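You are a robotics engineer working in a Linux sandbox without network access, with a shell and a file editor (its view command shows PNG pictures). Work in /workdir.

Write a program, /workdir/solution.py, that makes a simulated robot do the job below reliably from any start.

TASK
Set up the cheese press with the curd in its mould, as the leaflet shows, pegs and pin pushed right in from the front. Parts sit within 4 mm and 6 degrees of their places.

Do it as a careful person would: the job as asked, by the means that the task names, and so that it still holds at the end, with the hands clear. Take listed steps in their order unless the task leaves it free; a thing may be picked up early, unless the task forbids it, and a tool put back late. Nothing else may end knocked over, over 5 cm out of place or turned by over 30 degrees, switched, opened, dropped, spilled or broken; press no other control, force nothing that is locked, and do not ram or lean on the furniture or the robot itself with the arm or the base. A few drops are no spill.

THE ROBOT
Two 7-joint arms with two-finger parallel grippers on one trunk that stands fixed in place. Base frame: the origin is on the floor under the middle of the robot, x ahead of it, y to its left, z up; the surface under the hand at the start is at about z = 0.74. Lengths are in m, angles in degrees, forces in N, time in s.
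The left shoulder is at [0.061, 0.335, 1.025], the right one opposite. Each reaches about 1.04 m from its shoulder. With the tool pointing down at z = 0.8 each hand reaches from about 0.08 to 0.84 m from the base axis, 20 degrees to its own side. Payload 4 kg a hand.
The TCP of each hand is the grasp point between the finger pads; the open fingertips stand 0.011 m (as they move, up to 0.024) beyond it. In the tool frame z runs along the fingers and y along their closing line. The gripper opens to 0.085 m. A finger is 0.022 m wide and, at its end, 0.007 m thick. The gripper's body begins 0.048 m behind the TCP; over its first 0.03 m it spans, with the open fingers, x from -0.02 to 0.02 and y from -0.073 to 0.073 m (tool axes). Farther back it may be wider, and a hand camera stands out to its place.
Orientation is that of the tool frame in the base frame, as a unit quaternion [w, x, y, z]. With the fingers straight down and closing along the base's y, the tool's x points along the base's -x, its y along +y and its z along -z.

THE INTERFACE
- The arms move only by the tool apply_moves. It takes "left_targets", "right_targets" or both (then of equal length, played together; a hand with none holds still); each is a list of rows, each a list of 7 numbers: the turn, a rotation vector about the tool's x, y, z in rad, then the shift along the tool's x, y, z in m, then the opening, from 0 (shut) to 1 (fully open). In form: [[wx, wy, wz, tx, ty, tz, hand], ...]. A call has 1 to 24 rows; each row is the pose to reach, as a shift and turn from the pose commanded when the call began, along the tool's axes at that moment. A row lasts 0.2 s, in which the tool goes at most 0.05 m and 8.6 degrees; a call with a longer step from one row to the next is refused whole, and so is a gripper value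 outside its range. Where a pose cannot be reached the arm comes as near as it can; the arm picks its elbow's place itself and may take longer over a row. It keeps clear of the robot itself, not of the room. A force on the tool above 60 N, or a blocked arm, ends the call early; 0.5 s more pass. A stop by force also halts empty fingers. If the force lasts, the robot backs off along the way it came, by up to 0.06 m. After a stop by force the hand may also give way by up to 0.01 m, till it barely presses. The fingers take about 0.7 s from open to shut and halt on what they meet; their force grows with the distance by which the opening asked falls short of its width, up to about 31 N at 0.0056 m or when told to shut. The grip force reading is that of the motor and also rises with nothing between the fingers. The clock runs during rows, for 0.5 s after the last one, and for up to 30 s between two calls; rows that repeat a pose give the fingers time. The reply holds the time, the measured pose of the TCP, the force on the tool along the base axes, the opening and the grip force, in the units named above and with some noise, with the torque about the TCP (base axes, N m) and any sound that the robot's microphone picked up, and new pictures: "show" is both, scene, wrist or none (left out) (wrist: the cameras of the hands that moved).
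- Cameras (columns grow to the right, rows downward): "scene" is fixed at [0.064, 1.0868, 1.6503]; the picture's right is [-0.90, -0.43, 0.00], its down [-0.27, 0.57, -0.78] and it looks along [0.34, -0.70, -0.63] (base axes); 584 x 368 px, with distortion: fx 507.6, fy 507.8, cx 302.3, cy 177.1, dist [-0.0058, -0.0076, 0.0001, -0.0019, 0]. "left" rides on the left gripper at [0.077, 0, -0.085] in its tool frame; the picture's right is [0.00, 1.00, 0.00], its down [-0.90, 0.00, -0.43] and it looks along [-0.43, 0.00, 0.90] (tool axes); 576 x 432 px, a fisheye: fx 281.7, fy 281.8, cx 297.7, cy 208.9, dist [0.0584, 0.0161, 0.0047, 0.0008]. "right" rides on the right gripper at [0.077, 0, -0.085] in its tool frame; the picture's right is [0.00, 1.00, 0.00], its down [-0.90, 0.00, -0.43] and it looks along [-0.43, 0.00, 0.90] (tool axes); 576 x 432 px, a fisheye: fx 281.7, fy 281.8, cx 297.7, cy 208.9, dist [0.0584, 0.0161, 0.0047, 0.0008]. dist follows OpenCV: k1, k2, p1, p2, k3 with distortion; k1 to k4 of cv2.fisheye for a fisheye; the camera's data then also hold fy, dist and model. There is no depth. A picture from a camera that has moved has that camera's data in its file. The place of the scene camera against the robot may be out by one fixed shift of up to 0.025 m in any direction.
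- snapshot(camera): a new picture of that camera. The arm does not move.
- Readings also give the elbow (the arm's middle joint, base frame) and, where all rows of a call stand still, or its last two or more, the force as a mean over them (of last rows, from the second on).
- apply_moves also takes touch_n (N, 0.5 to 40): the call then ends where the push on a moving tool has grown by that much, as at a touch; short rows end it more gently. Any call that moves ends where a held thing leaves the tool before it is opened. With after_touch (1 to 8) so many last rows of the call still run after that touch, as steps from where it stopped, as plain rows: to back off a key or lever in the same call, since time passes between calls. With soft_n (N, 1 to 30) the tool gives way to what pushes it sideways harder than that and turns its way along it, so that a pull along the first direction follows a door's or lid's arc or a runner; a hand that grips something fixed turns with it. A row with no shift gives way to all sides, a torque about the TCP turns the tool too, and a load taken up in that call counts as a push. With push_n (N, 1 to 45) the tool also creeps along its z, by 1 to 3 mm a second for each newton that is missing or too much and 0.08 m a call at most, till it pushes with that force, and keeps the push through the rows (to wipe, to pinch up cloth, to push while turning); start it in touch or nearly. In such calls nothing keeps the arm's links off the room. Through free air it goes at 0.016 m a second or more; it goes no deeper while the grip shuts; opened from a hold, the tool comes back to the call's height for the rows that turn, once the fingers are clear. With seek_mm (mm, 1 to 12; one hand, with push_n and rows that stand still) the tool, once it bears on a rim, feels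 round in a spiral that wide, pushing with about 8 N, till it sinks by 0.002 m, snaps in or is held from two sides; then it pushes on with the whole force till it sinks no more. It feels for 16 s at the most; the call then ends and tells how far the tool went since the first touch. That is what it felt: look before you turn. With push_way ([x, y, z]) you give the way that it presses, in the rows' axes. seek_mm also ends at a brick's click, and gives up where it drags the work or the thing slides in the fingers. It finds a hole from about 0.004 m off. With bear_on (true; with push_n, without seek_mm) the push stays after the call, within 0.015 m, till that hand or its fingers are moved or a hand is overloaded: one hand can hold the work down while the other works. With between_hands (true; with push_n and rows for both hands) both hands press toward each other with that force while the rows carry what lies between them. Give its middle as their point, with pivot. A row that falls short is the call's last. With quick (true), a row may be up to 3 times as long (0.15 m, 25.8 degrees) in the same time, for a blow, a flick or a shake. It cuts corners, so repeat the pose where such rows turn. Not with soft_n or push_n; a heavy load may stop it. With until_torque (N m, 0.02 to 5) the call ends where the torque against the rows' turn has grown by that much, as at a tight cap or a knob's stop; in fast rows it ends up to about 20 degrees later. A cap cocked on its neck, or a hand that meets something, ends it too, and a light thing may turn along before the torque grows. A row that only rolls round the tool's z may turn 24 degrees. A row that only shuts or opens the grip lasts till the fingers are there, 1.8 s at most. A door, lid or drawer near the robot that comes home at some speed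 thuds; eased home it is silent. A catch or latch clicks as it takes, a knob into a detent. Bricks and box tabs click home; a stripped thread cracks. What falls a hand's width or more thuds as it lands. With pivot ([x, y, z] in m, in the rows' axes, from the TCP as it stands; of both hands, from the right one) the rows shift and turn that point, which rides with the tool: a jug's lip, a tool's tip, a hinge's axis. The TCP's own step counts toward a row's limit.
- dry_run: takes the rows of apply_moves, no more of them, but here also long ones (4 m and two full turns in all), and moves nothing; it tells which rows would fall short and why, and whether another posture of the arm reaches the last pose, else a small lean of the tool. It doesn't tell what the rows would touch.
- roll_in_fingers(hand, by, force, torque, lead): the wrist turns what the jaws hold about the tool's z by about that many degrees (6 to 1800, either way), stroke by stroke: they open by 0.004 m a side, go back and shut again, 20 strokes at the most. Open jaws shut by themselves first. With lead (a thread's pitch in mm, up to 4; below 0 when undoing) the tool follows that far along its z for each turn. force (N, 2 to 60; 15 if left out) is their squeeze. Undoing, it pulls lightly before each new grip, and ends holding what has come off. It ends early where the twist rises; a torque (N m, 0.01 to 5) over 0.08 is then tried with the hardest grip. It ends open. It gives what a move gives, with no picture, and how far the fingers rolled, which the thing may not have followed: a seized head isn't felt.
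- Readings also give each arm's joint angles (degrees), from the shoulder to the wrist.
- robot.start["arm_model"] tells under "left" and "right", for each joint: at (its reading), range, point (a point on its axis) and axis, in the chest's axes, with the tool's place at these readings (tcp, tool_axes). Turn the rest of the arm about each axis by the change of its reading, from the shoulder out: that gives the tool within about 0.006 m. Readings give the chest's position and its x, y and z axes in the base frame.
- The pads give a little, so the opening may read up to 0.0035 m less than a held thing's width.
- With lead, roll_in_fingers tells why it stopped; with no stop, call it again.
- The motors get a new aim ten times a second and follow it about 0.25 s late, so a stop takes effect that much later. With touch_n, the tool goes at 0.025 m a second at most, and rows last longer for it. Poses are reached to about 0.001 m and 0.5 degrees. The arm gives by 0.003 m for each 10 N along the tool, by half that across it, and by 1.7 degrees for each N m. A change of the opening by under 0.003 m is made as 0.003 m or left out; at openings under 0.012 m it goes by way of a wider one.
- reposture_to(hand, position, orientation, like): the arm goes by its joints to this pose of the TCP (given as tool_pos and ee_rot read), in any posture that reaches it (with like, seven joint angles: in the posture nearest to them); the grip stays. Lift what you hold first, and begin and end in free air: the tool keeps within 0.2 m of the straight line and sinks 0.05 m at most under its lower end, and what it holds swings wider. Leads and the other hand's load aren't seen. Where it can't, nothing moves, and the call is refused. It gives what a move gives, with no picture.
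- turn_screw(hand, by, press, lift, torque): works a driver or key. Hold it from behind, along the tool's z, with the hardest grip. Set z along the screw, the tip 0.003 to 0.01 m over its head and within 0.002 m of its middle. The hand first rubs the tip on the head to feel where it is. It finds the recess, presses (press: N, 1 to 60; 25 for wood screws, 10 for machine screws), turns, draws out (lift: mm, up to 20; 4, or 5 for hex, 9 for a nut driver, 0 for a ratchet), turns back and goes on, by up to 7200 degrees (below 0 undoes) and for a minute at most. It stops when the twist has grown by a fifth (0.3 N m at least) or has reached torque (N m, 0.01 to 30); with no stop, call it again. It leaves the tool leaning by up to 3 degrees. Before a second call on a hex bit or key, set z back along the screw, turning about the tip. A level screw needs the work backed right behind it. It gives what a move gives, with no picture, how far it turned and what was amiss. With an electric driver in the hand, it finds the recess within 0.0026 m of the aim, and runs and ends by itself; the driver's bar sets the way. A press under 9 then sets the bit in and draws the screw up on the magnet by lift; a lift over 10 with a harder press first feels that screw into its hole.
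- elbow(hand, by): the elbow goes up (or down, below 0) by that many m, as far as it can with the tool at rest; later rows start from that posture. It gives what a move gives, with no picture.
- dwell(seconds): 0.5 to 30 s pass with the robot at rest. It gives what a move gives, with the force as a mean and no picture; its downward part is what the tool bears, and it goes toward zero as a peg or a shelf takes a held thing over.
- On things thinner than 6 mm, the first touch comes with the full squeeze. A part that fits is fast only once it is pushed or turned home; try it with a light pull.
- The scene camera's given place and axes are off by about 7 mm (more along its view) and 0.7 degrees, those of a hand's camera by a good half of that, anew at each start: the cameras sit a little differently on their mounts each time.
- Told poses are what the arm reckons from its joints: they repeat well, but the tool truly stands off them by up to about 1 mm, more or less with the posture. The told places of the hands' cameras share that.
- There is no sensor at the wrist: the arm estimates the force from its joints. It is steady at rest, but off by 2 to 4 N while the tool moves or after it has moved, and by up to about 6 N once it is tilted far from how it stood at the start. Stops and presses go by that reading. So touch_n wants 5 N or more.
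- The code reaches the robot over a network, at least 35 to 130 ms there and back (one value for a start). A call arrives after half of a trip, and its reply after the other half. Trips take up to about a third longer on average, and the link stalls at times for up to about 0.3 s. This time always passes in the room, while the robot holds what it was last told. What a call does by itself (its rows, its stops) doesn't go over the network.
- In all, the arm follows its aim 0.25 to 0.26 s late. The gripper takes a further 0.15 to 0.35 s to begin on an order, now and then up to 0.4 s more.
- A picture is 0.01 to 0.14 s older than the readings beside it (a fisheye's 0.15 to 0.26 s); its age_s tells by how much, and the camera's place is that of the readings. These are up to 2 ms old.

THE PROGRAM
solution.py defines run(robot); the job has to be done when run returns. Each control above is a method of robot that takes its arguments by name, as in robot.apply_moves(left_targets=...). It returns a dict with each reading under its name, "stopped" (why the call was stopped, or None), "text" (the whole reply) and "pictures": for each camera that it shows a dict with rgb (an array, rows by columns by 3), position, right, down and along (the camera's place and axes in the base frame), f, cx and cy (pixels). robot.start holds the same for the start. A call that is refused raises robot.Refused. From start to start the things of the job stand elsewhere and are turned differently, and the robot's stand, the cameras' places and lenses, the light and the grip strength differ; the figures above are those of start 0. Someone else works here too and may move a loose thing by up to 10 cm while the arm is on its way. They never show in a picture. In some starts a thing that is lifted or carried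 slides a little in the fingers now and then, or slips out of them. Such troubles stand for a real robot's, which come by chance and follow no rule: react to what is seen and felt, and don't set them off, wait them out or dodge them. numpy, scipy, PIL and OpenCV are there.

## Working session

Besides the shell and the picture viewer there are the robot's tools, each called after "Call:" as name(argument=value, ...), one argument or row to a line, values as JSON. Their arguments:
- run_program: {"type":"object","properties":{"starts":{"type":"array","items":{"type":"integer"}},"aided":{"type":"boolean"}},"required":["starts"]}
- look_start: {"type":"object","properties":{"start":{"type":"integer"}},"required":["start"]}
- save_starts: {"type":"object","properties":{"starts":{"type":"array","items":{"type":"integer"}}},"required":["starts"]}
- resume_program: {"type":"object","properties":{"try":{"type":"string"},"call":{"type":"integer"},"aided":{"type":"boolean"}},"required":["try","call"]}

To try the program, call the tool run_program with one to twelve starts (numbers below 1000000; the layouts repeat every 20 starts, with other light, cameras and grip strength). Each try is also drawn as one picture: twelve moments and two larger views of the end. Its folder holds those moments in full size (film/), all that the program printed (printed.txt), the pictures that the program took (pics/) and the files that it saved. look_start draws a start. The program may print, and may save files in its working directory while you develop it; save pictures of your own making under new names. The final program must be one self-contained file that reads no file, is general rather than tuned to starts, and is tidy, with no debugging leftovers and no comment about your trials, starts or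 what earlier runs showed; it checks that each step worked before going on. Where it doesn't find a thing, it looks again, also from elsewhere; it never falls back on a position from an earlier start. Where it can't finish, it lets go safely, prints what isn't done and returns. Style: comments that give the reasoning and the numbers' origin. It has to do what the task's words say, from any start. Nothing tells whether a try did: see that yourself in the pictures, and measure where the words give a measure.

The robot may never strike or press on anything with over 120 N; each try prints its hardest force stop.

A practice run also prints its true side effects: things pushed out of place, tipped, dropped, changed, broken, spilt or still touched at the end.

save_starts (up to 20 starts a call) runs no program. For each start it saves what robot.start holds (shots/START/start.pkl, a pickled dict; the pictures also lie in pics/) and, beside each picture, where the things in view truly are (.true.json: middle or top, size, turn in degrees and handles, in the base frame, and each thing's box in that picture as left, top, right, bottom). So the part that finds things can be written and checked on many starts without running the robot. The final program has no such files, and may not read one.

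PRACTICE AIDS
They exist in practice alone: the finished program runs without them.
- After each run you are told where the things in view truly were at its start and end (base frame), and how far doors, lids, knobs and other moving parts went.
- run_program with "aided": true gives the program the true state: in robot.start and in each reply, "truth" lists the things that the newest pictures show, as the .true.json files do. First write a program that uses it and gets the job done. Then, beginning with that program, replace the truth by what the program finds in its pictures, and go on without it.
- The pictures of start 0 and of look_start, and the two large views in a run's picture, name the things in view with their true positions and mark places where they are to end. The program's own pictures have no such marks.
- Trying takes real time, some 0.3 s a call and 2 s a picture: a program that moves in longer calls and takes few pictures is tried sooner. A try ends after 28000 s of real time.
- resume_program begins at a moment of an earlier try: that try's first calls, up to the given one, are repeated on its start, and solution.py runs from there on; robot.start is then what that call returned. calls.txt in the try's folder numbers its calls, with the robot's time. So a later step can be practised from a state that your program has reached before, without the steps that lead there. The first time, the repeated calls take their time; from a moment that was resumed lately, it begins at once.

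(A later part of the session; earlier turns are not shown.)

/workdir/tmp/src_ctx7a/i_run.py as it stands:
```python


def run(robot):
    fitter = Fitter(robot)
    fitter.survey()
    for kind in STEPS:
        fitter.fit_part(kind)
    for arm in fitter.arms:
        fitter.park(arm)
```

```bash
cd /workdir; cat src/e_arm.py
```

```text
# ---------------------------------------------------------------- moving

class Trouble(Exception):
    """A step didn't go as planned; the message says how."""


class NoWay(Trouble):
    """No way was found to make a move; nothing has moved."""


UPPER_ARM, FOREARM, WRIST_TO_TCP = 0.4208, 0.3143, 0.3095      # from the robot's arm model


def swing_and_yaw(T):
    """A tool orientation as its lean from straight down (rotation vector) and its yaw."""
    swing = unit(np.cross(-UP, T[:3, 2])) * np.radians(angle_between(-UP, T[:3, 2]))
    return swing, heading((spin(-swing) @ T)[:3, 1]) - 90


def between(A, B, laps=0, step=0.04, turn_step=7.5, least=0):
    """Poses from A (left out) to B, in steps that one row may take. `laps` adds whole turns."""
    (swing_a, yaw_a), (swing_b, yaw_b) = swing_and_yaw(A), swing_and_yaw(B)
    yaw = (yaw_b - yaw_a + 180) % 360 - 180 + 360 * laps
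    angle = abs(yaw) + np.degrees(length(swing_b - swing_a))
    n = int(max(gap(A, B)[0] / step, angle / turn_step, least)) + 1
    return [shift(*(A + s * (B - A))[:3, 3]) @ spin(swing_a + s * (swing_b - swing_a))
            @ turn("z", yaw_a + s * yaw) @ DOWN for s in np.arange(1, n + 1) / n]


class Arm:
    """One arm: its reach, its latest readings and the calls that move it."""

    def __init__(self, robot, side):
        self.robot, self.side = robot, side
        self.sign = 1 if side == "left" else -1
        self.shoulder = np.add(robot.start["chest position"], robot.start["arm_model"][side]["point"][1])
        self.hand, self.mount = Body(), Body(T=MOUNT)
        self.home = shift(0.36, 0.52 * self.sign, 1.12) @ turn("z", 180) @ DOWN    # above the table's near corner
        self.twin = np.vstack([self.bones(self.home), self.home[:3, 3]]) * (1, -1, 1)    # the other arm, at its home
        self.setbacks = []                             # poses from which a step has just failed
        self.held = self.hold = self.grasp = None      # the part in the hand, its pose there, and the Grasp
        self.read(robot.start)
        self.aim, self.opening = self.hand.T, self.width

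    def read(self, reply):
        w, x, y, z = reply[self.side + "_ee_rot"]
        self.hand.T = shift(*reply[self.side + "_tool_pos"]) @ spin(Rotation.from_quat([x, y, z, w]).as_rotvec())
        self.width = reply[self.side + "_grip_width"] / MM
        self.force, self.squeeze = np.array(reply[self.side + "_force"]), reply[self.side + "_grasp_force"]
        self.last_joint = self.sign * reply[self.side + "_joint angles"][6]
        self.reply = reply

    def joints(self, T):
        """For tool poses: where the elbow and the wrist are, with the elbow up."""
        wrist = T[..., :3, 3] - WRIST_TO_TCP * T[..., :3, 2]
        span, line = length(wrist - self.shoulder)[..., None], unit(wrist - self.shoulder)
        along = (UPPER_ARM ** 2 - FOREARM ** 2 + span ** 2) / (2 * span)
        rise = np.sqrt(np.maximum(UPPER_ARM ** 2 - along ** 2, 0)) * unit(UP - line * line[..., 2:])
        return self.shoulder + along * line + rise, wrist

    def bones(self, T):
        """For tool poses: points along the arm's middle, from the shoulder to the palm."""
        elbow, wrist = self.joints(T)
        ends = 0 * elbow + self.shoulder, elbow, wrist, T[..., :3, 3] - 0.1 * T[..., :3, 2]
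        return np.concatenate([np.linspace(a, b, 8, axis=-2) for a, b in zip(ends, ends[1:])], axis=-2)

    def posture(self, T):
        """For tool poses: the wrist's span from the shoulder, and its three angles."""
        x, y, z, _ = np.moveaxis(T[..., :3, :], -1, 0)
        elbow, wrist = self.joints(T)
        reach, hinge = wrist - self.shoulder, np.cross(wrist - elbow, z)
        roll = np.degrees(np.arctan2(-dot(hinge, x), -dot(hinge, y)))
        return length(reach), angle_between(np.cross(UP, reach), hinge), angle_between(wrist - elbow, z), roll

    def strain(self, T):
        """0 for a pose well inside the joints' ranges, 1 at the usable limit, more beyond."""
        span, sideways, bend, roll = self.posture(T)
        apart = length(self.bones(T)[..., 11::2, None, :] - self.twin[::2]).min(axis=(-1, -2))
        # The limits: a span of 0.243 to 0.735 m, 117 degrees of bend, 175 of roll, 0.12 m between
        # the arms' middles. Near no bend the wrist is singular.
        return np.max([0 * span, (span - 0.64) / 0.086, (0.32 - span) / 0.06, (bend - 95) / 18, (30 - bend) / 20,
                       (sideways - 90) / 40, (abs(roll) - 140) / 29, (0.21 - apart) / 0.07], axis=0)

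    def failures(self, poses):
        """For tool poses: how many setbacks there were at much the same pose."""
        return sum((length((poses - T)[:, :3, 3]) < 0.04) & (length((poses - T)[:, :3, :3]).max(axis=1) < 0.3)
                   for T in self.setbacks)

    def can_follow(self, poses):
        """Whether a path stays in reach, and the last joint never has to pass its end."""
        span, _, bend, roll = self.posture(np.array([self.aim, *poses]))
        roll = abs(np.degrees(np.unwrap(np.radians([self.last_joint, *roll]))))
        return (within(np.c_[span, bend][1:], (min(0.25, span[0]), 6), (max(0.731, span[0]), max(116, bend[0]))).all()
                and roll[2:].max() < max(176, roll[1] + 8) and roll[-1] < 176)

    def rows(self, poses):
        rows, last = [], np.zeros(3)
        for T in poses:
            six = twist(inv(self.aim) @ T)
            # Past half a turn, the rotation vector has to keep growing instead of flipping over.
            last = min(six[3:], six[3:] - 2 * np.pi * unit(six[3:]), key=lambda v: length(v - last))
            rows.append([*map(float, last), *map(float, six[:3]), min(self.opening / OPEN, 1.0)])
        return rows

    def robot_agrees(self, poses):
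        """Asks the robot, which also knows where its own body and its other arm are."""
        picked = [poses[int(k)] for k in np.unique(np.linspace(0, len(poses) - 1, 24).round())]
        try:
            return "fall short" not in self.robot.dry_run(**{self.side + "_targets": self.rows(picked)})["text"]
        except self.robot.Refused:
            return False

    def follow(self, poses, **options):
        """Runs through the poses; returns why the robot stopped, or None."""
        while poses:
            chunk, poses = poses[:22], poses[22:]
            try:
                self.read(self.robot.apply_moves(**{self.side + "_targets": self.rows(chunk)}, **options))
            except self.robot.Refused as refusal:
                raise Trouble(f"the robot refused a move ({refusal})") from None
            stopped = self.reply["stopped"]
            distance, angle = gap(self.hand.T, chunk[-1])
            if not stopped and (distance > (12 + 0.8 * length(self.force)) * MM or angle > 4 + length(self.force) / 4):
                stopped = "the arm fell short"
            self.aim = self.hand.T if stopped else chunk[-1]
            if stopped:
                return stopped
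        return None

    def move(self, T, step=0.02, **options):
        """Goes straight to a pose, `step` a row; returns whether the hand was stopped short of it."""
        stopped = self.follow(between(self.aim, T, step=step, turn_step=5), **options)
        if stopped and "left the tool" in stopped:     # the next look tells whether it really did
            stopped = self.follow(between(self.aim, T, step=step, turn_step=5), **options)
        return bool(stopped)

    def withdraw(self, direction, T):
        """Goes straight along `direction` until it is level with the pose T."""
        distance = (T - self.aim)[:3, 3] @ direction
        if distance > MM:
            self.move(moved(self.aim, direction * distance), 0.006)

    def lift_off(self):
        """Rises from what the hand bears on; up to 25 mm of this only take the load off."""
        self.move(moved(self.aim, UP * 0.055), 0.006)
        self.aim = self.hand.T

    def unwind(self):
        """Goes home by the joints, into the posture that `posture` reckons with."""
        # On the way the hand may sink by 0.05 m; from this height it still clears the press.
        self.move(moved(self.aim, UP * max(1.1 - self.aim[2, 3], 0)))
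        x, y, z, w = Rotation.from_matrix(self.home[:3, :3]).as_quat()
        with suppress(self.robot.Refused):
            self.read(self.robot.reposture_to(hand=self.side, position=self.home[:3, 3].tolist(),
                                              orientation=[w, x, y, z], like=[-20, 5, 10, 88, 0, 87, 34]))
        self.aim = self.hand.T

    def set_fingers(self, opening):
        self.opening = float(np.clip(opening, 0, OPEN))
        self.follow([self.aim] * 2)

    def look(self):
        """A picture, taken once the arm has settled: it is up to 0.26 s older than the readings."""
        self.follow([self.aim] * 3, show="wrist")
        view = View(self.reply["pictures"][self.side], self)
        self.aim = self.hand.T = view.tool           # later moves count from where the hand really is
        return view
```

```bash
cd /workdir; cat src/f_bench.py src/g_plan.py
```

```text
# ---------------------------------------------------------------- keeping clear

TIGHT, ROOMY = 6 * MM, 20 * MM                 # the least gap allowed, and the gap kept when passing
ROBOT_X = 0.15                                 # the arms' columns and the mast end about here


class Room:
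    """What a moving hand could run into, as a cloud of points."""

    def __init__(self, clouds):
        self.points = np.vstack([np.zeros((0, 3)), *clouds])

    def with_hand(self, T, opening):
        return Room([self.points, *(carry(T, shape.skin) for shape in hand_shapes(round(opening)))])

    def gap(self, shape, T, table=True):
        corners = carry(T, shape.corners)
        low, high = corners.min(axis=0), corners.max(axis=0)
        near = self.points[within(self.points, low - ROOMY, high + ROOMY)]
        least = shape.distances(carry(inv(T), near), ROOMY).min(initial=ROOMY)
        return min(least, max(low[2] - TABLE_Z, 0)) if table else least

    @cached_property
    def spots(self):
        """Spots (x, y) in the middle of the table, the roomiest first and a hand's width apart."""
        grid = np.array(list(itertools.product(np.arange(0.36, 0.67, 0.03), np.arange(-0.42, 0.43, 0.03))))
        space, kept = cKDTree(self.points[:, :2]).query(grid)[0], []
        for k in np.argsort(-space):
            if space[k] > 0.04 and all(length(grid[k] - spot) > 0.085 for spot in kept):
                kept.append(grid[k])
        return kept

    def round_hand(self, T, opening, held=None):
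        """The gap round a hand. Fingertips and the held part are known exactly, so they count 5 mm more."""
        tips, rest = hand_shapes(round(opening))
        gaps = [self.gap(tips, T, table=False) + 5 * MM, self.gap(rest, T)]
        if held:
            gaps += [self.gap(held.shape, T @ held.T) + 5 * MM,
                     carry(T @ held.T, held.shape.corners)[:, 0].min() - ROBOT_X]
        return min(gaps)


def routes(arm, A, B):
    """Paths from A to B: up, across and down, turning either way round. The low and direct ones
    come first, then those that bulge out toward the middle of the arm's space, or anywhere."""
    def raised(T, height):
        T = moved(T, UP * max(height - T[2, 3], 0))
        inward = unit((arm.shoulder - T[:3, 3] + WRIST_TO_TCP * T[:3, 2]) * (1, 1, 0))
        return moved(T, 1.2 * inward * max(arm.posture(T)[0] - 0.725, 0))    # draw in where the arm is too short

    chance, middle = np.random.default_rng(0), np.array([0.45, 0.25 * arm.sign, 1.15])
    heights = np.arange(min(A[2, 3], B[2, 3]), 1.2, 0.025)
    plans = [(h, h, middle, share) for share in (0, 0.6) for h in heights]
    plans += [(*chance.choice(heights, 2), middle + chance.uniform(-1, 1, 3) * (0.2, 0.3, 0.15), 1) for _ in range(150)]
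    step = 0.03 if arm.held else 0.04
    for up, down, via, share in plans:
        A2, B2 = raised(A, up), raised(B, down)
        aside = share * (via - (A2 + B2)[:3, 3] / 2)
        for laps in (0, 1, -1):
            across = between(A2, B2, laps, step / (1 + share), least=int(length(aside) * 160))
            across = [moved(T, aside * np.sin(np.pi * (k + 1) / len(across))) for k, T in enumerate(across)]
            # The arm lags behind its aim; a repeated pose keeps it from cutting the corner.
            yield between(A, A2, 0, step) + [A2] + across + [B2] + between(B2, B, 0, step)


def viewpoint(target, distance, yaw, tilt):
    """The tool pose that shows `target` in the upper part of the picture, clear of the fingers."""
    T = turn("z", yaw) @ turn("y", tilt) @ DOWN
    sight = T @ MOUNT @ turn("x", 12)
    return moved(T, np.asarray(target) - sight[:3, 3] - distance * sight[:3, 2])


# ---------------------------------------------------------------- the workplace

# Large and distinct things are sought first; what is found is masked out for the rest.
SEARCH_ORDER = [FRAME, LEAFLET, LEVER, BAR, LINER, CUP, FOLLOWER, CURD, SAUCER, MOULD, LARGE, PAN,
                PLUNGER, SMALL, PIN, *PEGS]
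# Spots (x, y), with the hand's yaw and tilt, that cover the left half of the table; mirrored for the right.
STATIONS = (0.40, 0.44, 70, 10), (0.52, 0.08, 90, 22), (0.66, 0.2, 180, 25), (0.54, 0.3, 270, 2)
SECOND_STATIONS = (0.33, 0.15, 40, 5), (0.62, 0.48, 150, 20), (0.36, 0.35, 220, 10), (0.6, 0.0, 300, -5)
NEAR, FAR = (0.24, 0.32), (0.42, 0.36)         # distances for a look at one part, and at its surroundings


class Bench:
    """The two arms, and where everything is believed to be."""

    def __init__(self, robot):
        self.arms = [Arm(robot, side) for side in HANDS]
        self.things = {}
        self.last_seen = np.array([0.5, 0, TABLE_Z])    # where a missing part is sought first
        self.first_views = [View(robot.start["pictures"][arm.side], arm) for arm in self.arms]

    def other(self, arm):
        return self.arms[arm is self.arms[0]]

    def bodies(self, *but):
        return [b for b in self.things.values() if b not in but]

    def room(self, *but):
        return Room([carry(b.world, b.shape.skin) for b in self.bodies(*but)])

    def room_for(self, arm, *but):
        """Everything in the way of an arm, the other hand included."""
        other = self.other(arm)
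        return self.room(arm.held, *but).with_hand(other.hand.T, other.width)

    def travel(self, arm, goal):
        """Moves through free air by the first route that is in reach and clear of everything."""
        room, start = self.room_for(arm), arm.aim
        opening = max(arm.width, arm.opening)
        floor = min(TIGHT, *(room.round_hand(T, opening, arm.held) for T in (start, goal))) - 0.5 * MM

        def clear(T):
            # Straight above either end a narrow gap will do; further out it has to be wide.
            away = min(length((T - end)[:2, 3]) + gap(T, end)[1] * 1.5 * MM for end in (start, goal))
            return room.round_hand(T, opening, arm.held) >= min(floor + 0.3 * away, ROOMY)

        usable = (poses for poses in routes(arm, start, goal) if arm.can_follow(poses) and all(map(clear, poses)))
        for poses in itertools.islice(usable, 8):
            if len(poses) < 8 or arm.robot_agrees(poses):
                stopped = arm.follow(poses)
                if not stopped:
                    return
                if "left the tool" not in stopped:
                    arm.setbacks.append(goal)
                raise Trouble(f"the {arm.side} arm was stopped on its way: {stopped}")
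        arm.setbacks.append(goal)
        raise NoWay(f"the {arm.side} arm has no clear way")

    def park(self, arm):
        if gap(arm.aim, arm.home)[0] > 0.01:
            self.travel(arm, arm.home)

    def look_at(self, target, distances=NEAR):
        """Two pictures of a spot from different sides, taken by a free hand."""
        poses = np.array([viewpoint(target, distance, yaw, tilt) for distance in distances
                          for tilt in (0, 20) for yaw in range(0, 360, 30)])
        free = [arm for arm in self.arms if not arm.held]
        arm, views = min(free, key=lambda arm: arm.strain(poses).clip(0, 1).sum()), []
        self.park(self.other(arm))
        room, strains = self.room_for(arm), arm.strain(poses)
        for k in np.argsort(strains.round(1), kind="stable"):
            if (len(views) < 2 and strains[k] < 1 and all(gap(poses[k], view.tool)[1] > 70 for view in views)
                    and room.round_hand(poses[k], OPEN) >= ROOMY):
                with suppress(NoWay):
                    self.travel(arm, poses[k])
                    views.append(arm.look())
        return views

    def look_round(self, stations):
        views = []
        for arm in self.arms[::-1]:
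            self.park(self.other(arm))
            for x, y, yaw, tilt in stations:
                with suppress(NoWay):
                    self.travel(arm, viewpoint((x, y * arm.sign, TABLE_Z), 0.43, yaw * arm.sign, tilt))
                    views.append(arm.look())
        return views

    def calibrate(self, views):
        """Finds how the cameras really sit: by the open pads, which are fixed to the hand, and by
        the frame, which has to stay in one place as the hands turn round it."""
        frame, sightings = self.things.get(FRAME), []
        for arm in self.arms:
            own, pads = [v for v in views if v.hand is arm.hand], Body(PADS, parent=arm.hand)
            if not frame:
                arm.mount.T = MOUNT
                lock_on(own, pads, spread_in(MOUNT, np.eye(4), spread(13, 13, 20)))
                arm.mount.T, pads.T = inv(pads.T) @ MOUNT, np.eye(4)
            sightings += [(v, b) for v in own for b in (pads, frame) if b]
        loose = {arm.mount: spread(4, 4, 6, 0.5, 0.5, 0.5) for arm in self.arms}
        priors = dict.fromkeys(loose, MOUNT)
        fit(sightings, {**loose, frame: on_table(frame, 10, 3, 0.3)} if frame else loose, priors=priors)

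    def survey(self):
        """Finds everything on the table, looking again from elsewhere for what is missing."""
        for arm in self.arms:
            arm.unwind()
        views = self.first_views + self.look_round(STATIONS)
        self.calibrate(views)
        for stations in (SECOND_STATIONS, STATIONS, None):
            for kind in SEARCH_ORDER:
                body = kind not in self.things and find(views, kind, self.bodies())
                if body:
                    self.things[kind] = body
                    if kind is FRAME:
                        self.calibrate(views)
            missing = [kind.name for kind in SEARCH_ORDER if kind not in self.things and kind is not SAUCER]
            if not missing or not stations:
                break
            print("Looking again for:", ", ".join(missing))
            views = views[-8:] + self.look_round(stations)
        if FRAME not in self.things:
            raise Trouble("the frame is nowhere to be seen")


# ---------------------------------------------------------------- choosing hand and grasp
# Costs have no unit: 1 stands for a little strain, lean or crowding; inf means that it can't be done.

class Place:
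    """Where a part is to go: its seat on another body or, with `on` None, a pose on the table."""

    def __init__(self, kind, on, T):
        self.kind, self.on, self.T = kind, on, T
        if on:
            self.own_way, self.travel, self.rim, self.push = kind.way, kind.travel * MM, kind.rim * MM, kind.push * MM
        else:
            heights = carry(T, kind.shape.corners)[:, 2]
            self.own_way, self.travel, self.push = -T[2, :3], np.ptp(heights) + 10 * MM, MM
            self.rim = TABLE_Z + MM - T[2, 3]
        self.standoff = self.travel + 12 * MM          # leaves room for a part that has slid in the fingers

    @property
    def world(self):
        return self.on.world @ self.T if self.on else self.T

    @property
    def way(self):
        return self.world[:3, :3] @ self.own_way

    def tool(self, held, back):
        """The tool pose at which a held part is `back` short of its place."""
        return moved(self.world @ inv(held.T), -self.way * back)

    def short(self, held):
        """How far a held part is short of its place."""
        return (self.world - held.world)[:3, 3] @ self.way

    def across(self, offset):
        """A shift across the way in, given as two lengths in mm."""
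        side = unit(np.cross(self.way, UP if abs(self.way[2]) < 0.5 else self.world[:3, 0]))
        return np.array(offset) * MM @ [side, np.cross(side, self.way)]

    def drop(self, in_part, width):
        """How far short of its place a part has to be let go, if the hand is at `in_part` on it."""
        return np.maximum(self.rim - lowest_tip(in_part, width, -self.own_way), 0)


def lowest_tip(T, width, up=UP):
    """For tool poses: the height of the fingertips' lowest corner along `up`."""
    x, y, z, tcp = np.moveaxis(up @ T[..., :3, :], -1, 0)
    return tcp + (tip_reach(width) * z - PAD * abs(x) - width / 2 * abs(y)) * MM


def approach_opening(width):
    return min(width + 16, OPEN)


def release_opening(width):
    return min(width + 9, OPEN)


def hover_height(body, T):
    """How far above a grasp the fingertips clear the part, with a good view of it."""
    skin = carry(body.world, body.shape.skin)
    top = skin[length(skin[:, :2] - T[:2, 3]) < 0.07, 2].max()
    return max(top - lowest_tip(T, OPEN) + 25 * MM, 45 * MM)


def easiest(arm, room, poses, back, opening, extra, limit):
    """The cost and the index of the easiest of several tool poses, if that is under `limit`.
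    The hand comes from above to the pose shifted by `back`, then goes straight in."""
    strain = np.maximum(arm.strain(poses), arm.strain(shift(*back) @ poses))
    extra = extra + 4 * arm.failures(shift(*back) @ poses)
    turning = angle_between(poses[:, :3, 0], arm.aim[:3, 0])
    usable = (strain < 1) & (angle_between(poses[:, :3, 2], -UP) < 65)
    costs = np.where(usable, extra + 3 * strain ** 2 + turning / 500 + 6 * abs(poses[:, 2, 1]), np.inf)
    path = ([back * s for s in np.linspace(0, 1, int(length(back) / 0.018) + 2)]
            + [back + UP * h for h in (0.025, 0.05, 0.08, 0.12)])
    best = np.inf, None
    for k in np.argsort(costs):
        crowding = 0
        for offset in path:
            if costs[k] + crowding >= limit:
                break
            space = room.round_hand(moved(poses[k], offset), opening)
            crowding = max(crowding, 2.5 * ((ROOMY - space) / (ROOMY - TIGHT)) ** 2 if space >= TIGHT else np.inf)
        if costs[k] + crowding < limit:
            best = limit, _ = costs[k] + crowding, k
    return best


def easiest_pick(arm, room, body, grasp, limit=np.inf):
    """The cost of a grasp, and which of the part's `alike` turns it is best made at."""
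    poses = body.world @ body.kind.alike @ grasp.T
    lowest = lowest_tip(poses, grasp.width)
    back = UP * hover_height(body, poses[poses[:, 2, 2].argmin()])
    return easiest(arm, room, poses, back, approach_opening(grasp.width),
                   np.where(lowest > TABLE_Z + 0.8 * MM, 0, np.inf), limit)


def easiest_put(arm, room, place, in_part, width, limit=np.inf):
    """The same for putting a part that is held at `in_part`. A fall costs too."""
    in_part = place.kind.alike @ in_part
    drops = place.drop(in_part, width)
    poses = place.world @ in_part
    poses[:, :3, 3] -= np.outer(drops, place.way)
    needless = np.maximum(drops - max(place.rim - 9 * MM, 0), 0)
    back = -place.way * (place.standoff - drops[poses[:, 2, 2].argmin()])
    return easiest(arm, room, poses, back, release_opening(width),
                   np.where(needless < 15 * MM, needless / (4 * MM), np.inf), limit)


ASIDE = PAD + 4.5      # mm: a pad this far off a peg's axis still meets its head, but not its tip


def clamp(kind, width, lean, flip, aside):
    """The tool pose, in the frame of a peg's seat, with one pad on the backing and the other `width`
    in front of it. `aside` moves the pads down and sideways, off the peg's axis."""
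    base = at(kind.backing - width / 2) @ turn("z", 90)
    x, _, z = carry(turn("y", -lean), (-np.sign(lean) * aside, 0, 0))
    return Grasp(width, x, z, lean, flip, 9, base).T


def easiest_clamp(seat, width, room, arms):
    """The arm, lean and flip for squeezing a peg home from an opening of `width`."""
    kind = seat.kind

    def cost(arm, lean, flip, limit):
        poses = [(seat.world @ clamp(kind, w, lean, flip, aside), w) for aside, w in ((0, width), (ASIDE, kind.span))]
        return sum(easiest(arm, room, T[None], -0.05 * T[:3, 2], release_opening(w), 0, limit)[0] for T, w in poses)

    return cheapest([(abs(lean) / 25, arm, lean, flip) for lean in (20, -20, 35, -35, 50, -50)
                     for arm in arms for flip in BOTH_WAYS], cost)


def holding_poses(helper, room, seat, pusher, pushing, spare=0):
    """Poses of the shut fingers on the frame's base, with their costs and the best first, for holding
    the press down while the other hand pushes a part to its seat and ends at the pose `pushing`.
    Poses that cost `spare` more than the best are of no interest."""
    frame, bones, found = seat.on.chain()[-1].world, pusher.bones(pushing), []
    room = Room([room.points[room.points[:, 2] > TABLE_Z + (BASE_Z + 2) * MM]])    # the base is meant to be touched
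    room = room.with_hand(pushing, 25).with_hand(moved(pushing, -seat.way * seat.standoff), 25)
    line = carry(inv(frame), seat.world[:3, 3])[0] / MM
    stances = np.array([turn("z", yaw) @ top_grasp(0, 0, BASE_Z + 2, lean).T
                        for lean in (0, -20, 20, -35, 35) for yaw in range(0, 360, 30)])
    for y, x in itertools.product((-40, -72, 0), (90, 135, 45, 0, -110, -140)):
        poses = frame @ at(x, y) @ stances
        apart = length(helper.bones(poses)[:, :, None] - bones).min(axis=(1, 2))
        # Far from the line of the push the press would swivel. Held at y = -40 it stands a push
        # of 33 N and a pull of 19 N without tipping. The arms are 0.1 m thick.
        extra = (((x - line) / 150) ** 2 + ((y + 40) / 30) ** 2 + angle_between(poses[:, :3, 2], -UP) / 25
                 + np.where(apart > 0.12, np.maximum(0.2 - apart, 0) / 0.03, np.inf))
        cost, k = easiest(helper, room, poses, UP * 0.03, 0, extra, found[0][0] + spare if found else np.inf)
        if k is not None:
            found = sorted([*found, (cost, poses[k])], key=lambda option: option[0])
    return found


def cheapest(options, extra, limit=np.inf):
    """The option (cost, ...) that costs least with extra(..., limit) added; `options` are sorted."""
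    best = (np.inf,) + (None,) * (len(options[0]) - 1 if options else 1)
    for cost, *rest in options:
        if cost >= limit:
            break
        total = cost + extra(*rest, limit - cost)
        if total < limit:
            best, limit = (total, *rest), total
    return best


def table_places(body, room):
    """Ways to lay a part down clear of everything else, with a cost for not being upright."""
    kind = body.kind
    here = [] if body.parent else [carry(body.T, kind.shape.middle)[:2]]
    for spot, rest in itertools.product(here + room.spots, kind.rests):
        centred = moved(rest, carry(rest, kind.shape.middle) * (-1, -1, 0))
        for yaw in [0] if kind.stands(rest) else range(0, 360, 30):
            T = shift(*spot, TABLE_Z) @ turn("z", yaw) @ centred
            if (within(carry(T, kind.shape.corners), (0.27, -0.56), (0.74, 0.56)).all()
                    and room.gap(kind.shape, T, table=False) > 12 * MM):
                yield angle_between(rest[:3, 2], UP) / 30, Place(kind, None, T)


RELAY = 3.0            # the cost of laying a part down on the way, to take it anew


def next_move(body, seat, room, arms):
    """The arm, the grasp and the place for a part's next move: to its seat if that can be done well,
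    else to a place on the table from where it can."""
    def rated(cost):
        options = [(grasp.cost / 2 + cost(arm, grasp), arm, grasp) for arm in arms for grasp in body.kind.grasps]
        return sorted((o for o in options if o[0] < np.inf), key=lambda o: o[0])

    def seating(arm, grasp):
        cost, k = easiest_put(arm, room, seat, grasp.T, grasp.width)
        if body.kind.binds and k is not None:
            T = seat.world @ body.kind.alike[k] @ grasp.T
            # A hand that leans toward the post would meet it before the peg is home.
            holds = T[:3, 2] @ seat.way > -0.01 and holding_poses(arms[arm is arms[0]], room, seat, arm, T)
            return cost + holds[0][0] if holds else np.inf
        return cost

    picks, puts = rated(lambda arm, grasp: easiest_pick(arm, room, body, grasp)[0]), rated(seating)
    if not picks or not puts:
        raise NoWay(f"no hand can get at the {body.kind.name}" + ("'s place" if picks else ""))
    put_costs = {(arm, grasp): cost for cost, arm, grasp in puts}
    best = *cheapest(picks, lambda arm, grasp, _: put_costs.get((arm, grasp), np.inf)), seat
    least = picks[0][0] + RELAY + puts[0][0]
    for tipping, place in table_places(body, room) if best[0] > least + 0.5 else ():
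        laid, spare = Body(body.shape, place.T, None, body.kind), best[0] - RELAY
        onward = cheapest(puts, lambda arm, grasp, limit: easiest_pick(arm, room, laid, grasp, limit)[0],
                          spare - picks[0][0])[0]
        # A part that lies upside down needs two relays; the first one only has to bring it nearer to upright.
        if tipping < angle_between(body.world[:3, 2], UP) / 30 - 1:
            onward = min(onward, 30 + tipping)
        cost, arm, grasp = cheapest(
            picks, lambda arm, grasp, limit: easiest_put(arm, room, place, grasp.T, grasp.width, limit)[0],
            spare - onward if onward < np.inf else 0)
        if arm:
            best = cost + RELAY + onward, arm, grasp, place
        if best[0] < least + 0.5:
            break
    if best[1] is None:
        raise NoWay(f"no hand can take the {body.kind.name} to its place")
    return best[1:]
```

```bash
cd /workdir; cat src/h_skill.py src/i_run.py
```

```text
# ---------------------------------------------------------------- keeping track of things

class Watcher(Bench):
    """Keeps the believed poses up to date from each new picture."""

    def place_of(self, kind):
        return Place(kind, next(b for k, b in self.things.items() if k.name == kind.on), kind.seat)

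    def track(self, views, body):
        """Brings the pose of a loose thing up to date; False if it is no longer about there."""
        others, before = self.bodies(body), body.T
        if refit(views, body, on_table(body, 2, 2, 0.7), on_table(body, 8, 10), others) > SURE:
            return True
        body.T = before
        middle = carry(before, body.shape.middle)[:2]
        found = find(views, body.kind, [b for b in others if body not in b.chain()],
                     np.array([middle - 0.14, middle + 0.14]))
        if found:
            body.T = found.T
        return bool(found)

    def look(self, arm):
        """Takes a picture, and follows up on anything near that somebody has moved."""
        view = arm.look()
        for body in self.bodies(self.things.get(LEAFLET)):
            if (not body.parent and length(carry(view.pose_of(body), body.shape.middle)) < 0.2 + body.shape.radius
                    and view.shown(body, self.bodies()) > 0.5 and support([view], body, self.bodies(body)) < 0.25):
                self.track([view], body)
        return view

    def refit_press(self, views, on):
        """Refits the frame, and the part on it that takes the next one, as these pictures show them."""
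        frame = self.things[FRAME]
        frame.T = shift(*frame.T[:2, 3], TABLE_Z) @ turn("z", heading(frame.T[:3, 0]))
        refit(views, frame, spread(1, 1, 0.7, 0.03, 0.03, 0.08), spread(6, 6, 0, 0, 0, 3), self.bodies(frame))
        if on is not frame:
            doubt = spread(*on.kind.play[:5], 0 if on.kind.round else on.kind.play[5])
            # Until it is pinned, the lever is nearly balanced and easily pushed out of place.
            refit(views, on, doubt, spread(12, 1, 10, 0, 4, 1) if on.kind is LEVER else None, self.bodies(on))

    def check_hold(self, arm, view, hidden=False):
        """Finds how the part sits in the fingers now. A part that is partly `hidden` may match poorly."""
        body, others = arm.held, self.bodies(arm.held)

        def attempt(span, doubt):
            body.T = arm.hold
            if span is not None:
                lock_on([view], body, spread_in(np.eye(4), body.T, span), others)
            fit([(view, body)], {body: spread_in(np.eye(4), body.T, doubt)}, others, (4, 3, 2, 2))
            return support([view], body, others), body.T

        # One picture tells little about depth, so the simplest story that fits it is believed:
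        # the part has stayed, or has slid along the fingers, or has moved anyhow between the pads.
        score, T = attempt(None, spread(0.5, 0.2, 0.5, 1, 0.7, 1))
        for enough, gain, span, doubt in ((0.75, 0.1, spread(0, 0, 13), spread(0.5, 0.2, 1.5, 1, 0.7, 1)),
                                          (0.25, 0.25, spread(10, 0, 10, 0, 15, 0), spread(2, 0.2, 2, 1, 2, 1))):
            if score < enough:
                found = attempt(span, doubt)
                if found[0] > max(score + gain, SURE if hidden else 0.3):
                    score, T = found
                    arm.hold = T
        body.T = T
        if score < 0.3 and arm.width < arm.opening + 1:    # nothing to see, and nothing that halts the fingers
            self.things.pop(body.kind)
            self.last_seen, arm.held = carry(body.world, body.shape.middle), None
            raise Trouble(f"the {body.kind.name} has slipped out of the fingers")
        if score < 0.2 and not hidden:
            raise Trouble(f"the {body.kind.name} has shifted in the fingers")

    def check_push(self, arm, view):
        """Finds by how much a hard push has shoved the held part back between the pads."""
        body, others, found = arm.held, self.bodies(arm.held), []
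        for back in range(0, 16, 2):
            body.T = arm.hold @ at(-back)
            found.append(refit([view], body, spread(0.5, 0.5, 0.5, 0, 1, 1), None, others))
        back = 2 * np.argmax(found) if max(found) > max(found[0] + 0.1, 0.35) else 0
        arm.hold = body.T = arm.hold @ at(-back)
        return back * MM

    def seen_at(self, views, body, place):
        """Whether the pictures show a part at or near its place; it then has the pose that they show."""
        body.T, body.parent, others = place.T, place.on, self.bodies(body)
        if not place.on:
            return self.track(views, body)
        self.refit_press(views, place.on)
        if body.kind.backing:                          # it may stand out by any amount
            body.T = place.T @ at(-14)
            lock_on(views, body, spread(16, 0.5, 0.5), others)
        if body.kind is CURD:                          # it has no sharp edges, and no room to sit askew
            return paint(views, body, others, TAN) > 0.3
        about = np.where(abs(place.own_way) * (body.kind.round or body.kind.alike is SQUARE), 0, 1)
        return (refit(views, body, spread(1, 1, 1, *about), spread(5, 5, 5, *5 * about), others) > 0.35
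                and paint(views, body, others) > 0.08)

    def is_home(self, kind):
        """Whether a part was last seen in its seat, well within the 4 mm and 6 degrees allowed."""
        body = self.things.get(kind)
        if not body or not body.parent or not body.parent.kind:
            return False
        return any(length(carry(body.T, body.shape.middle) - carry(kind.seat @ s, body.shape.middle)) < 2.5 * MM
                   and gap(body.T, kind.seat @ s)[1] < 4 for s in kind.alike)

    def locate(self, views, kind):
        """A part as these pictures show it: in its seat, or any way up on the table or the frame's base."""
        body, frame = Body(kind.shape, kind=kind), self.things[FRAME]
        if self.seen_at(views, body, self.place_of(kind)):
            return body
        return (find(views, kind, self.bodies(), rests=kind.rests)
                or find(views, kind, self.bodies(frame), rests=[at(z=BASE_Z) @ rest for rest in kind.rests]))

    def search(self, kind):
        """Looks for a part that isn't where it should be: near where it was last seen, in its seat,
        then all over the table. A match counts once it has stood up to a close look."""
        self.things.pop(kind, None)
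        below, seat, views = (*self.last_seen[:2], TABLE_Z), self.place_of(kind).world[:3, 3], []
        for look in (lambda: self.look_at(below, FAR), lambda: self.look_at(seat),
                     lambda: self.look_round(STATIONS), lambda: self.look_round(SECOND_STATIONS)):
            views += look()
            body = self.locate(views, kind)
            if body:
                close = self.look_at(carry(body.world, body.shape.middle))
                views, body = views + close, close and self.locate(close, kind)
            if body:
                self.things[kind] = body
                return
        raise Trouble(f"the {kind.name} is nowhere to be seen")


# ---------------------------------------------------------------- taking and putting

TOUCH = 7.0            # N: the force reading wanders by up to 4 N while the arm moves
PUSH = 19.0            # N: a push ends within 5 N of this; at 25 N the press slides even when held down
CAUGHT = 4 * MM        # a peg that is this deep in its tight hole stays there when let go
NUDGES = (0, 0), (0, 1.2), (0, -1.2), (1.2, 0), (-1.2, 0)      # mm across the way in, tried when a part sticks


class Fitter(Watcher):
    """Takes parts and puts them in place, looking before and after each move that matters."""

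    def hover(self, arm, body, grasp):
        """Brings the open hand above a part, wherever that is by now; returns the grasp's pose on it."""
        for _ in range(4):
            _, k = easiest_pick(arm, self.room_for(arm, body), body, grasp)
            if k is None:
                raise NoWay(f"the {arm.side} hand can't get at the {body.kind.name}")
            in_part = body.kind.alike[k] @ grasp.T
            T = body.world @ in_part
            self.travel(arm, moved(T, UP * hover_height(body, T)))
            view = self.look(arm)
            if body.parent:
                self.refit_press([view], body)
            elif not self.track([view], body):
                self.last_seen = self.things.pop(body.kind).T[:3, 3]
                raise Trouble(f"the {body.kind.name} is no longer where it was")
            if gap(T, body.world @ in_part)[0] < 0.008:
                return in_part, view
        raise Trouble(f"the {body.kind.name} doesn't stay in one place")

    def take(self, arm, body, grasp):
        """Grips a part and lifts it; one that sits askew in the press is drawn out the way it went in."""
        self.park(self.other(arm))
        arm.set_fingers(approach_opening(grasp.width))
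        in_part, view = self.hover(arm, body, grasp)
        T = body.world @ in_part
        above = moved(T, UP * hover_height(body, T))
        seat = body.parent and self.place_of(body.kind)
        arm.move(above)
        try:
            stopped = arm.move(T, 0.004, touch_n=TOUCH)
            views, others = [view, arm.look()], self.bodies(body)
            fit([(v, body) for v in views], {body: on_table(body, 1.5, 1.5, 0.7)}, others, (3, 2, 2))
            if stopped:
                arm.setbacks.append(above)
            if stopped or support(views[1:], body, others) < 0.3:
                raise Trouble(f"the fingers didn't get round the {body.kind.name}")
            arm.move(body.world @ in_part)
            self.grip(arm, body, grasp, in_part)
            if seat:
                arm.withdraw(-seat.way, moved(T, -seat.way * seat.standoff))
        finally:
            arm.withdraw(UP, above)
        self.check_hold(arm, arm.look())

    def grip(self, arm, body, grasp, in_part):
        if body.kind is CURD:
            # It pushes back by about 0.65 N for each mm under 50.5, and by less once it has settled. 1 N carries
            # its 75 g and leaves no dent. The fingers make no steps under 3 mm, so each try starts wider.
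            for opening in (48.5, 47.5, 47.5):
                arm.set_fingers(56)
                arm.set_fingers(opening)
                first = arm.squeeze
                arm.set_fingers(opening)
                if first + arm.squeeze > 2.6 and arm.squeeze > 0.5:
                    break
            body.shape = curd_shape(arm.width)
        else:
            # 8 mm short gives about 20 N. What has to be pushed in needs the quarter more that shutting gives.
            arm.set_fingers(0 if body.kind.binds else grasp.width - 8)
            if not -5 < arm.width - grasp.width < 3:
                width = arm.width
                arm.set_fingers(approach_opening(grasp.width))
                raise Trouble(f"the fingers closed to {width:.0f} mm on the {body.kind.name}")
        # The pads centre and square the part; along them it stays where it was.
        error = twist(inv(body.world @ in_part) @ arm.hand.T) * (1, 0, 1, 0, 1, 0)
        body.T, body.parent = inv(grasp.T @ untwist(error)), arm.hand
        arm.held, arm.hold, arm.grasp = body, body.T, grasp

    def sight(self, arm, place, hidden=False):
        """One picture of both the held part and its place, so that the camera's own errors cancel."""
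        view = self.look(arm)
        self.check_hold(arm, view, hidden)
        if place.on:
            self.refit_press([view], place.on)
            if place.kind is PIN and not self.is_home(LEVER):
                raise Trouble("the lever has left its place")

    def bring(self, arm, place):
        """Carries the held part to where its way in begins; returns the place, turned to suit the hand."""
        body = arm.held
        for _ in range(4):
            _, k = easiest_put(arm, self.room_for(arm), place, inv(body.T), arm.grasp.width)
            if k is None:
                raise NoWay(f"the {arm.side} hand can't bring the {body.kind.name} to its place")
            turned = Place(body.kind, place.on, place.T @ body.kind.alike[k])
            self.travel(arm, turned.tool(body, turned.standoff))
            self.sight(arm, turned)
            if gap(arm.aim, turned.tool(body, turned.standoff))[0] < 0.01:
                return turned
        raise Trouble(f"the {body.kind.name} can't be lined up")

    def line_up(self, arm, place, aside):
        """Brings the held part to the mouth of its way in, by sight."""
        body = arm.held
        arm.withdraw(-place.way, place.tool(body, place.travel))
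        for _ in range(3 if place.on else 0):
            arm.move(place.tool(body, place.travel))
            self.sight(arm, place)
            if gap(arm.aim, place.tool(body, place.travel))[0] < 1.2 * MM:
                break
        arm.move(moved(place.tool(body, place.travel), aside))

    def slide_in(self, arm, place, aside):
        """Slides a part that fits loosely into its place; returns whether it got there."""
        body = arm.held
        self.line_up(arm, place, aside)
        for _ in range(2):                             # a second time if the part has slid back on the way
            end = place.drop(inv(body.T), arm.grasp.width) or -place.push
            stopped = arm.move(moved(place.tool(body, end), aside), 0.002, touch_n=TOUCH)
            self.sight(arm, place, hidden=True)
            short = place.short(body) - max(end, 0)
            if stopped or short < 2 * MM:
                break
        # After a touch the hand gives way by about 1.5 mm; a part that sits on a rim is 5 mm short or more.
        return short < 4 * MM

    def stroke(self, arm, place, aside):
        """Pushes the held part on by 10 mm, or home, as far as it will go; then takes the load off it."""
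        body, before = arm.held, place.short(arm.held)
        end, sliding = before - 10 * MM if before > 15 * MM else -0.5 * MM, 12
        # Across first, since under load it wouldn't shift. Then the aim runs ahead of the hand,
        # which gives by 0.4 to 0.7 mm a newton.
        for lead in (0, *np.arange(6, 32, 2) * MM):
            arm.move(moved(place.tool(body, before - lead), aside), 0.002)
            push, short = -arm.force @ place.way, place.short(body)
            if short > 3 * MM:
                sliding = max(push, 10)
            if short < end or push > min(sliding + 3, PUSH):       # near home, more force means that it is there
                break
        arm.move(moved(place.tool(body, place.short(body)), aside))

    def push_in(self, arm, place, aside):
        """Pushes a peg or the pin in as far as it goes; returns whether it is deep enough to stay."""
        body, binds = arm.held, arm.held.kind.binds * MM
        if place.short(body) > binds:                  # once its tip has caught, it is nudged where it is
            self.line_up(arm, place, aside)
            arm.move(moved(place.tool(body, binds), aside), 0.002, touch_n=TOUCH)
        resting, gain, slid = place.on.T, np.inf, 0
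        while gain > 1.5 * MM and slid < 4 * MM and place.short(body) > 1.5 * MM:
            if body.kind is PIN:                       # from the fork's hole on, it takes the fork to the post's
                place.on.T = PINNED
            before = place.short(body)
            self.stroke(arm, place, aside)
            # Only a look tells whether the part went in, or slid in the fingers, or took the press along.
            view = arm.look()
            self.refit_press([view], place.on)
            slid += self.check_push(arm, view)
            gain = before - place.short(body)
            if before > binds - 8 * MM and length(inv(place.world)[1:3] @ body.world[:, 3]) > 4 * MM:
                raise Trouble(f"the {body.kind.name} has missed its hole")
        if place.short(body) > binds:
            place.on.T = resting
        if slid >= 4 * MM and place.short(body) > binds - CAUGHT:
            raise Trouble(f"the {body.kind.name} slides in the fingers instead of going in")
        return slid >= 4 * MM or place.short(body) < binds - 2 * CAUGHT

    def bear_down(self, helper, T, way):
        """Presses on the frame's base at the pose T, against a push along `way`; returns whether that holds."""
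        for force in (45, 35):                         # far out, the arm counts as blocked under the full force
            idle = helper.force
            helper.move(T, 0.004, touch_n=TOUCH)
            # As the arm gives, it shoves the press sideways by 10 to 25 N. That is turned against the push.
            for give in (0, 0.35 * MM, 0.35 * MM):
                shove = (helper.force - idle) * (1, 1, 0)
                aim = moved(helper.aim, give * (shove - way * np.clip(shove @ way, 8, 14)))
                if helper.follow([aim] * 8, push_n=force, push_way=(-UP @ T[:3, :3]).tolist(), bear_on=True):
                    break
            if helper.force[2] > 25:
                return True
            helper.lift_off()
        return False

    @contextmanager
    def press_held_down(self, arm, place):
        """Pegs and pin take 5 to 17 N, and the press tips over at 6 N. So meanwhile the other hand
        bears on its base with shut fingers."""
        helper, home = self.other(arm), place.tool(arm.held, 0)
        helper.set_fingers(0)
        for _, T in holding_poses(helper, self.room(arm.held), place, arm, home, spare=6):
            with suppress(Trouble):
                self.travel(helper, moved(T, UP * 0.03))
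                if arm.robot_agrees(between(arm.aim, home)) and self.bear_down(helper, T, place.way):
                    break
        else:
            arm.setbacks.append(arm.aim)
            raise NoWay(f"the {helper.side} hand can't hold the press down")
        try:
            yield
        finally:
            helper.lift_off()
        self.park(helper)

    def put(self, arm, place):
        """Puts the held part in its place, lets go and looks where it really is."""
        body, place = arm.held, self.bring(arm, place)
        outside, tight = place.tool(body, place.standoff), place.on and body.kind.binds
        insert = self.push_in if tight else self.slide_in
        with self.press_held_down(arm, place) if tight else nullcontext():
            try:
                fitted = any(insert(arm, place, place.across(nudge)) for nudge in (NUDGES if place.on else NUDGES[:1]))
                # A tight part that has caught is left there, to be squeezed home.
                if not fitted and not (tight and place.short(body) < body.kind.binds * MM - CAUGHT):
                    arm.setbacks.append(outside)
                    raise Trouble(f"the {body.kind.name} doesn't go in")
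                arm.set_fingers(release_opening(arm.grasp.width))
                body.shape, body.T, body.parent, arm.held = body.kind.shape, place.T, place.on, None
            finally:
                arm.withdraw(-place.way, outside)
        self.confirm(arm, body, place)

    def confirm(self, arm, body, place):
        """Looks where a part has come to rest, and from two more sides if that isn't as expected."""
        views = [arm.look()]
        if not self.seen_at(views, body, place) or (place.on and not self.is_home(body.kind)):
            if not self.seen_at(views + self.look_at(place.world[:3, 3]), body, place):
                self.last_seen = self.things.pop(body.kind).world[:3, 3]
                raise Trouble(f"the {body.kind.name} isn't where it was put")

    def squeeze_home(self, body):
        """For a peg or pin that still stands out: the fingers span its head and the back of the press,
        and squeeze."""
        kind, seat = body.kind, self.place_of(body.kind)
        width = kind.span - (inv(seat.T) @ body.T)[0, 3] / MM
        # First squarely, until its tip meets the back pad; then beside the tip.
        stages = (0, np.ptp(kind.shape.corners[:, 0]) / MM), (ASIDE, kind.span)
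        _, arm, lean, flip = easiest_clamp(seat, width, self.room(body), self.arms)
        if not arm:
            raise NoWay(f"no hand can span the {kind.name}")
        self.park(self.other(arm))
        arm.set_fingers(width + 12)
        T = seat.world @ clamp(kind, width, lean, flip, 0)
        self.travel(arm, moved(T, -0.05 * T[:3, 2]))
        self.refit_press([self.look(arm)], seat.on)
        try:
            for aside, least in stages:
                if arm.move(seat.world @ clamp(kind, width, lean, flip, aside), 0.004, touch_n=TOUCH):
                    raise Trouble(f"the fingers didn't get round the {kind.name}")
                # The fingers close on their middle, so the hand follows by half of each step.
                gain = np.inf
                while gain > 0.7 and width > least - 2:
                    arm.opening = width - 10
                    arm.follow([seat.world @ clamp(kind, max(width - 4, least), lean, flip, aside)] * 5)
                    gain, width = width - arm.width, arm.width
                arm.set_fingers(width + 12)
                self.refit_press([arm.look()], seat.on)
        finally:
            arm.withdraw(-T[:3, 2], moved(T, -0.05 * T[:3, 2]))
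        self.confirm(arm, body, seat)

    def set_down(self, arm):
        """Frees a hand by laying its part on the table."""
        self.park(self.other(arm))
        body, room = arm.held, self.room_for(arm)
        self.check_hold(arm, arm.look(), hidden=True)
        _, place = cheapest(
            sorted(table_places(body, room), key=lambda option: option[0]),
            lambda place, limit: easiest_put(arm, room, place, inv(body.T), arm.grasp.width, limit)[0])
        if not place:
            raise NoWay(f"there is no room to lay the {body.kind.name} down")
        self.put(arm, place)

    def advance(self, kind):
        """One move that brings a part nearer to its seat, or into it."""
        for arm in self.arms:
            if arm.held:
                self.set_down(arm)
        if kind not in self.things:
            return self.search(kind)
        if kind is PIN and not self.things[PIN].parent and not self.is_home(LEVER):
            return self.advance(LEVER)
        body = self.things[kind]
        if body.parent and kind.backing:
            return self.squeeze_home(body)
        arm, grasp, place = next_move(body, self.place_of(kind), self.room(body), self.arms)
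        self.take(arm, body, grasp)
        self.put(arm, place)

    def fit_part(self, kind):
        for arm in self.arms:
            arm.setbacks.clear()
        for _ in range(8):
            try:
                self.advance(kind)
            except Trouble as trouble:
                print(f"Trying again: {trouble}.")
            if self.is_home(kind):
                return
        raise Trouble(f"the {kind.name} couldn't be fitted")

    def stand_clear(self):
        """Lays down what a hand still holds, and takes both hands away."""
        for arm in self.arms * 3:
            with suppress(Trouble):
                if arm.held:
                    self.set_down(arm)
                self.park(arm)


def run(robot):
    fitter = Fitter(robot)
    try:
        fitter.survey()
        for kind in STEPS:
            fitter.fit_part(kind)
    except Trouble as trouble:
        print(f"Stopping: {trouble}.")
    fitter.stand_clear()
    undone = [kind.name for kind in STEPS if not fitter.is_home(kind)]
    print(f"Not fitted: {', '.join(undone)}." if undone else "The press is set up.")
```

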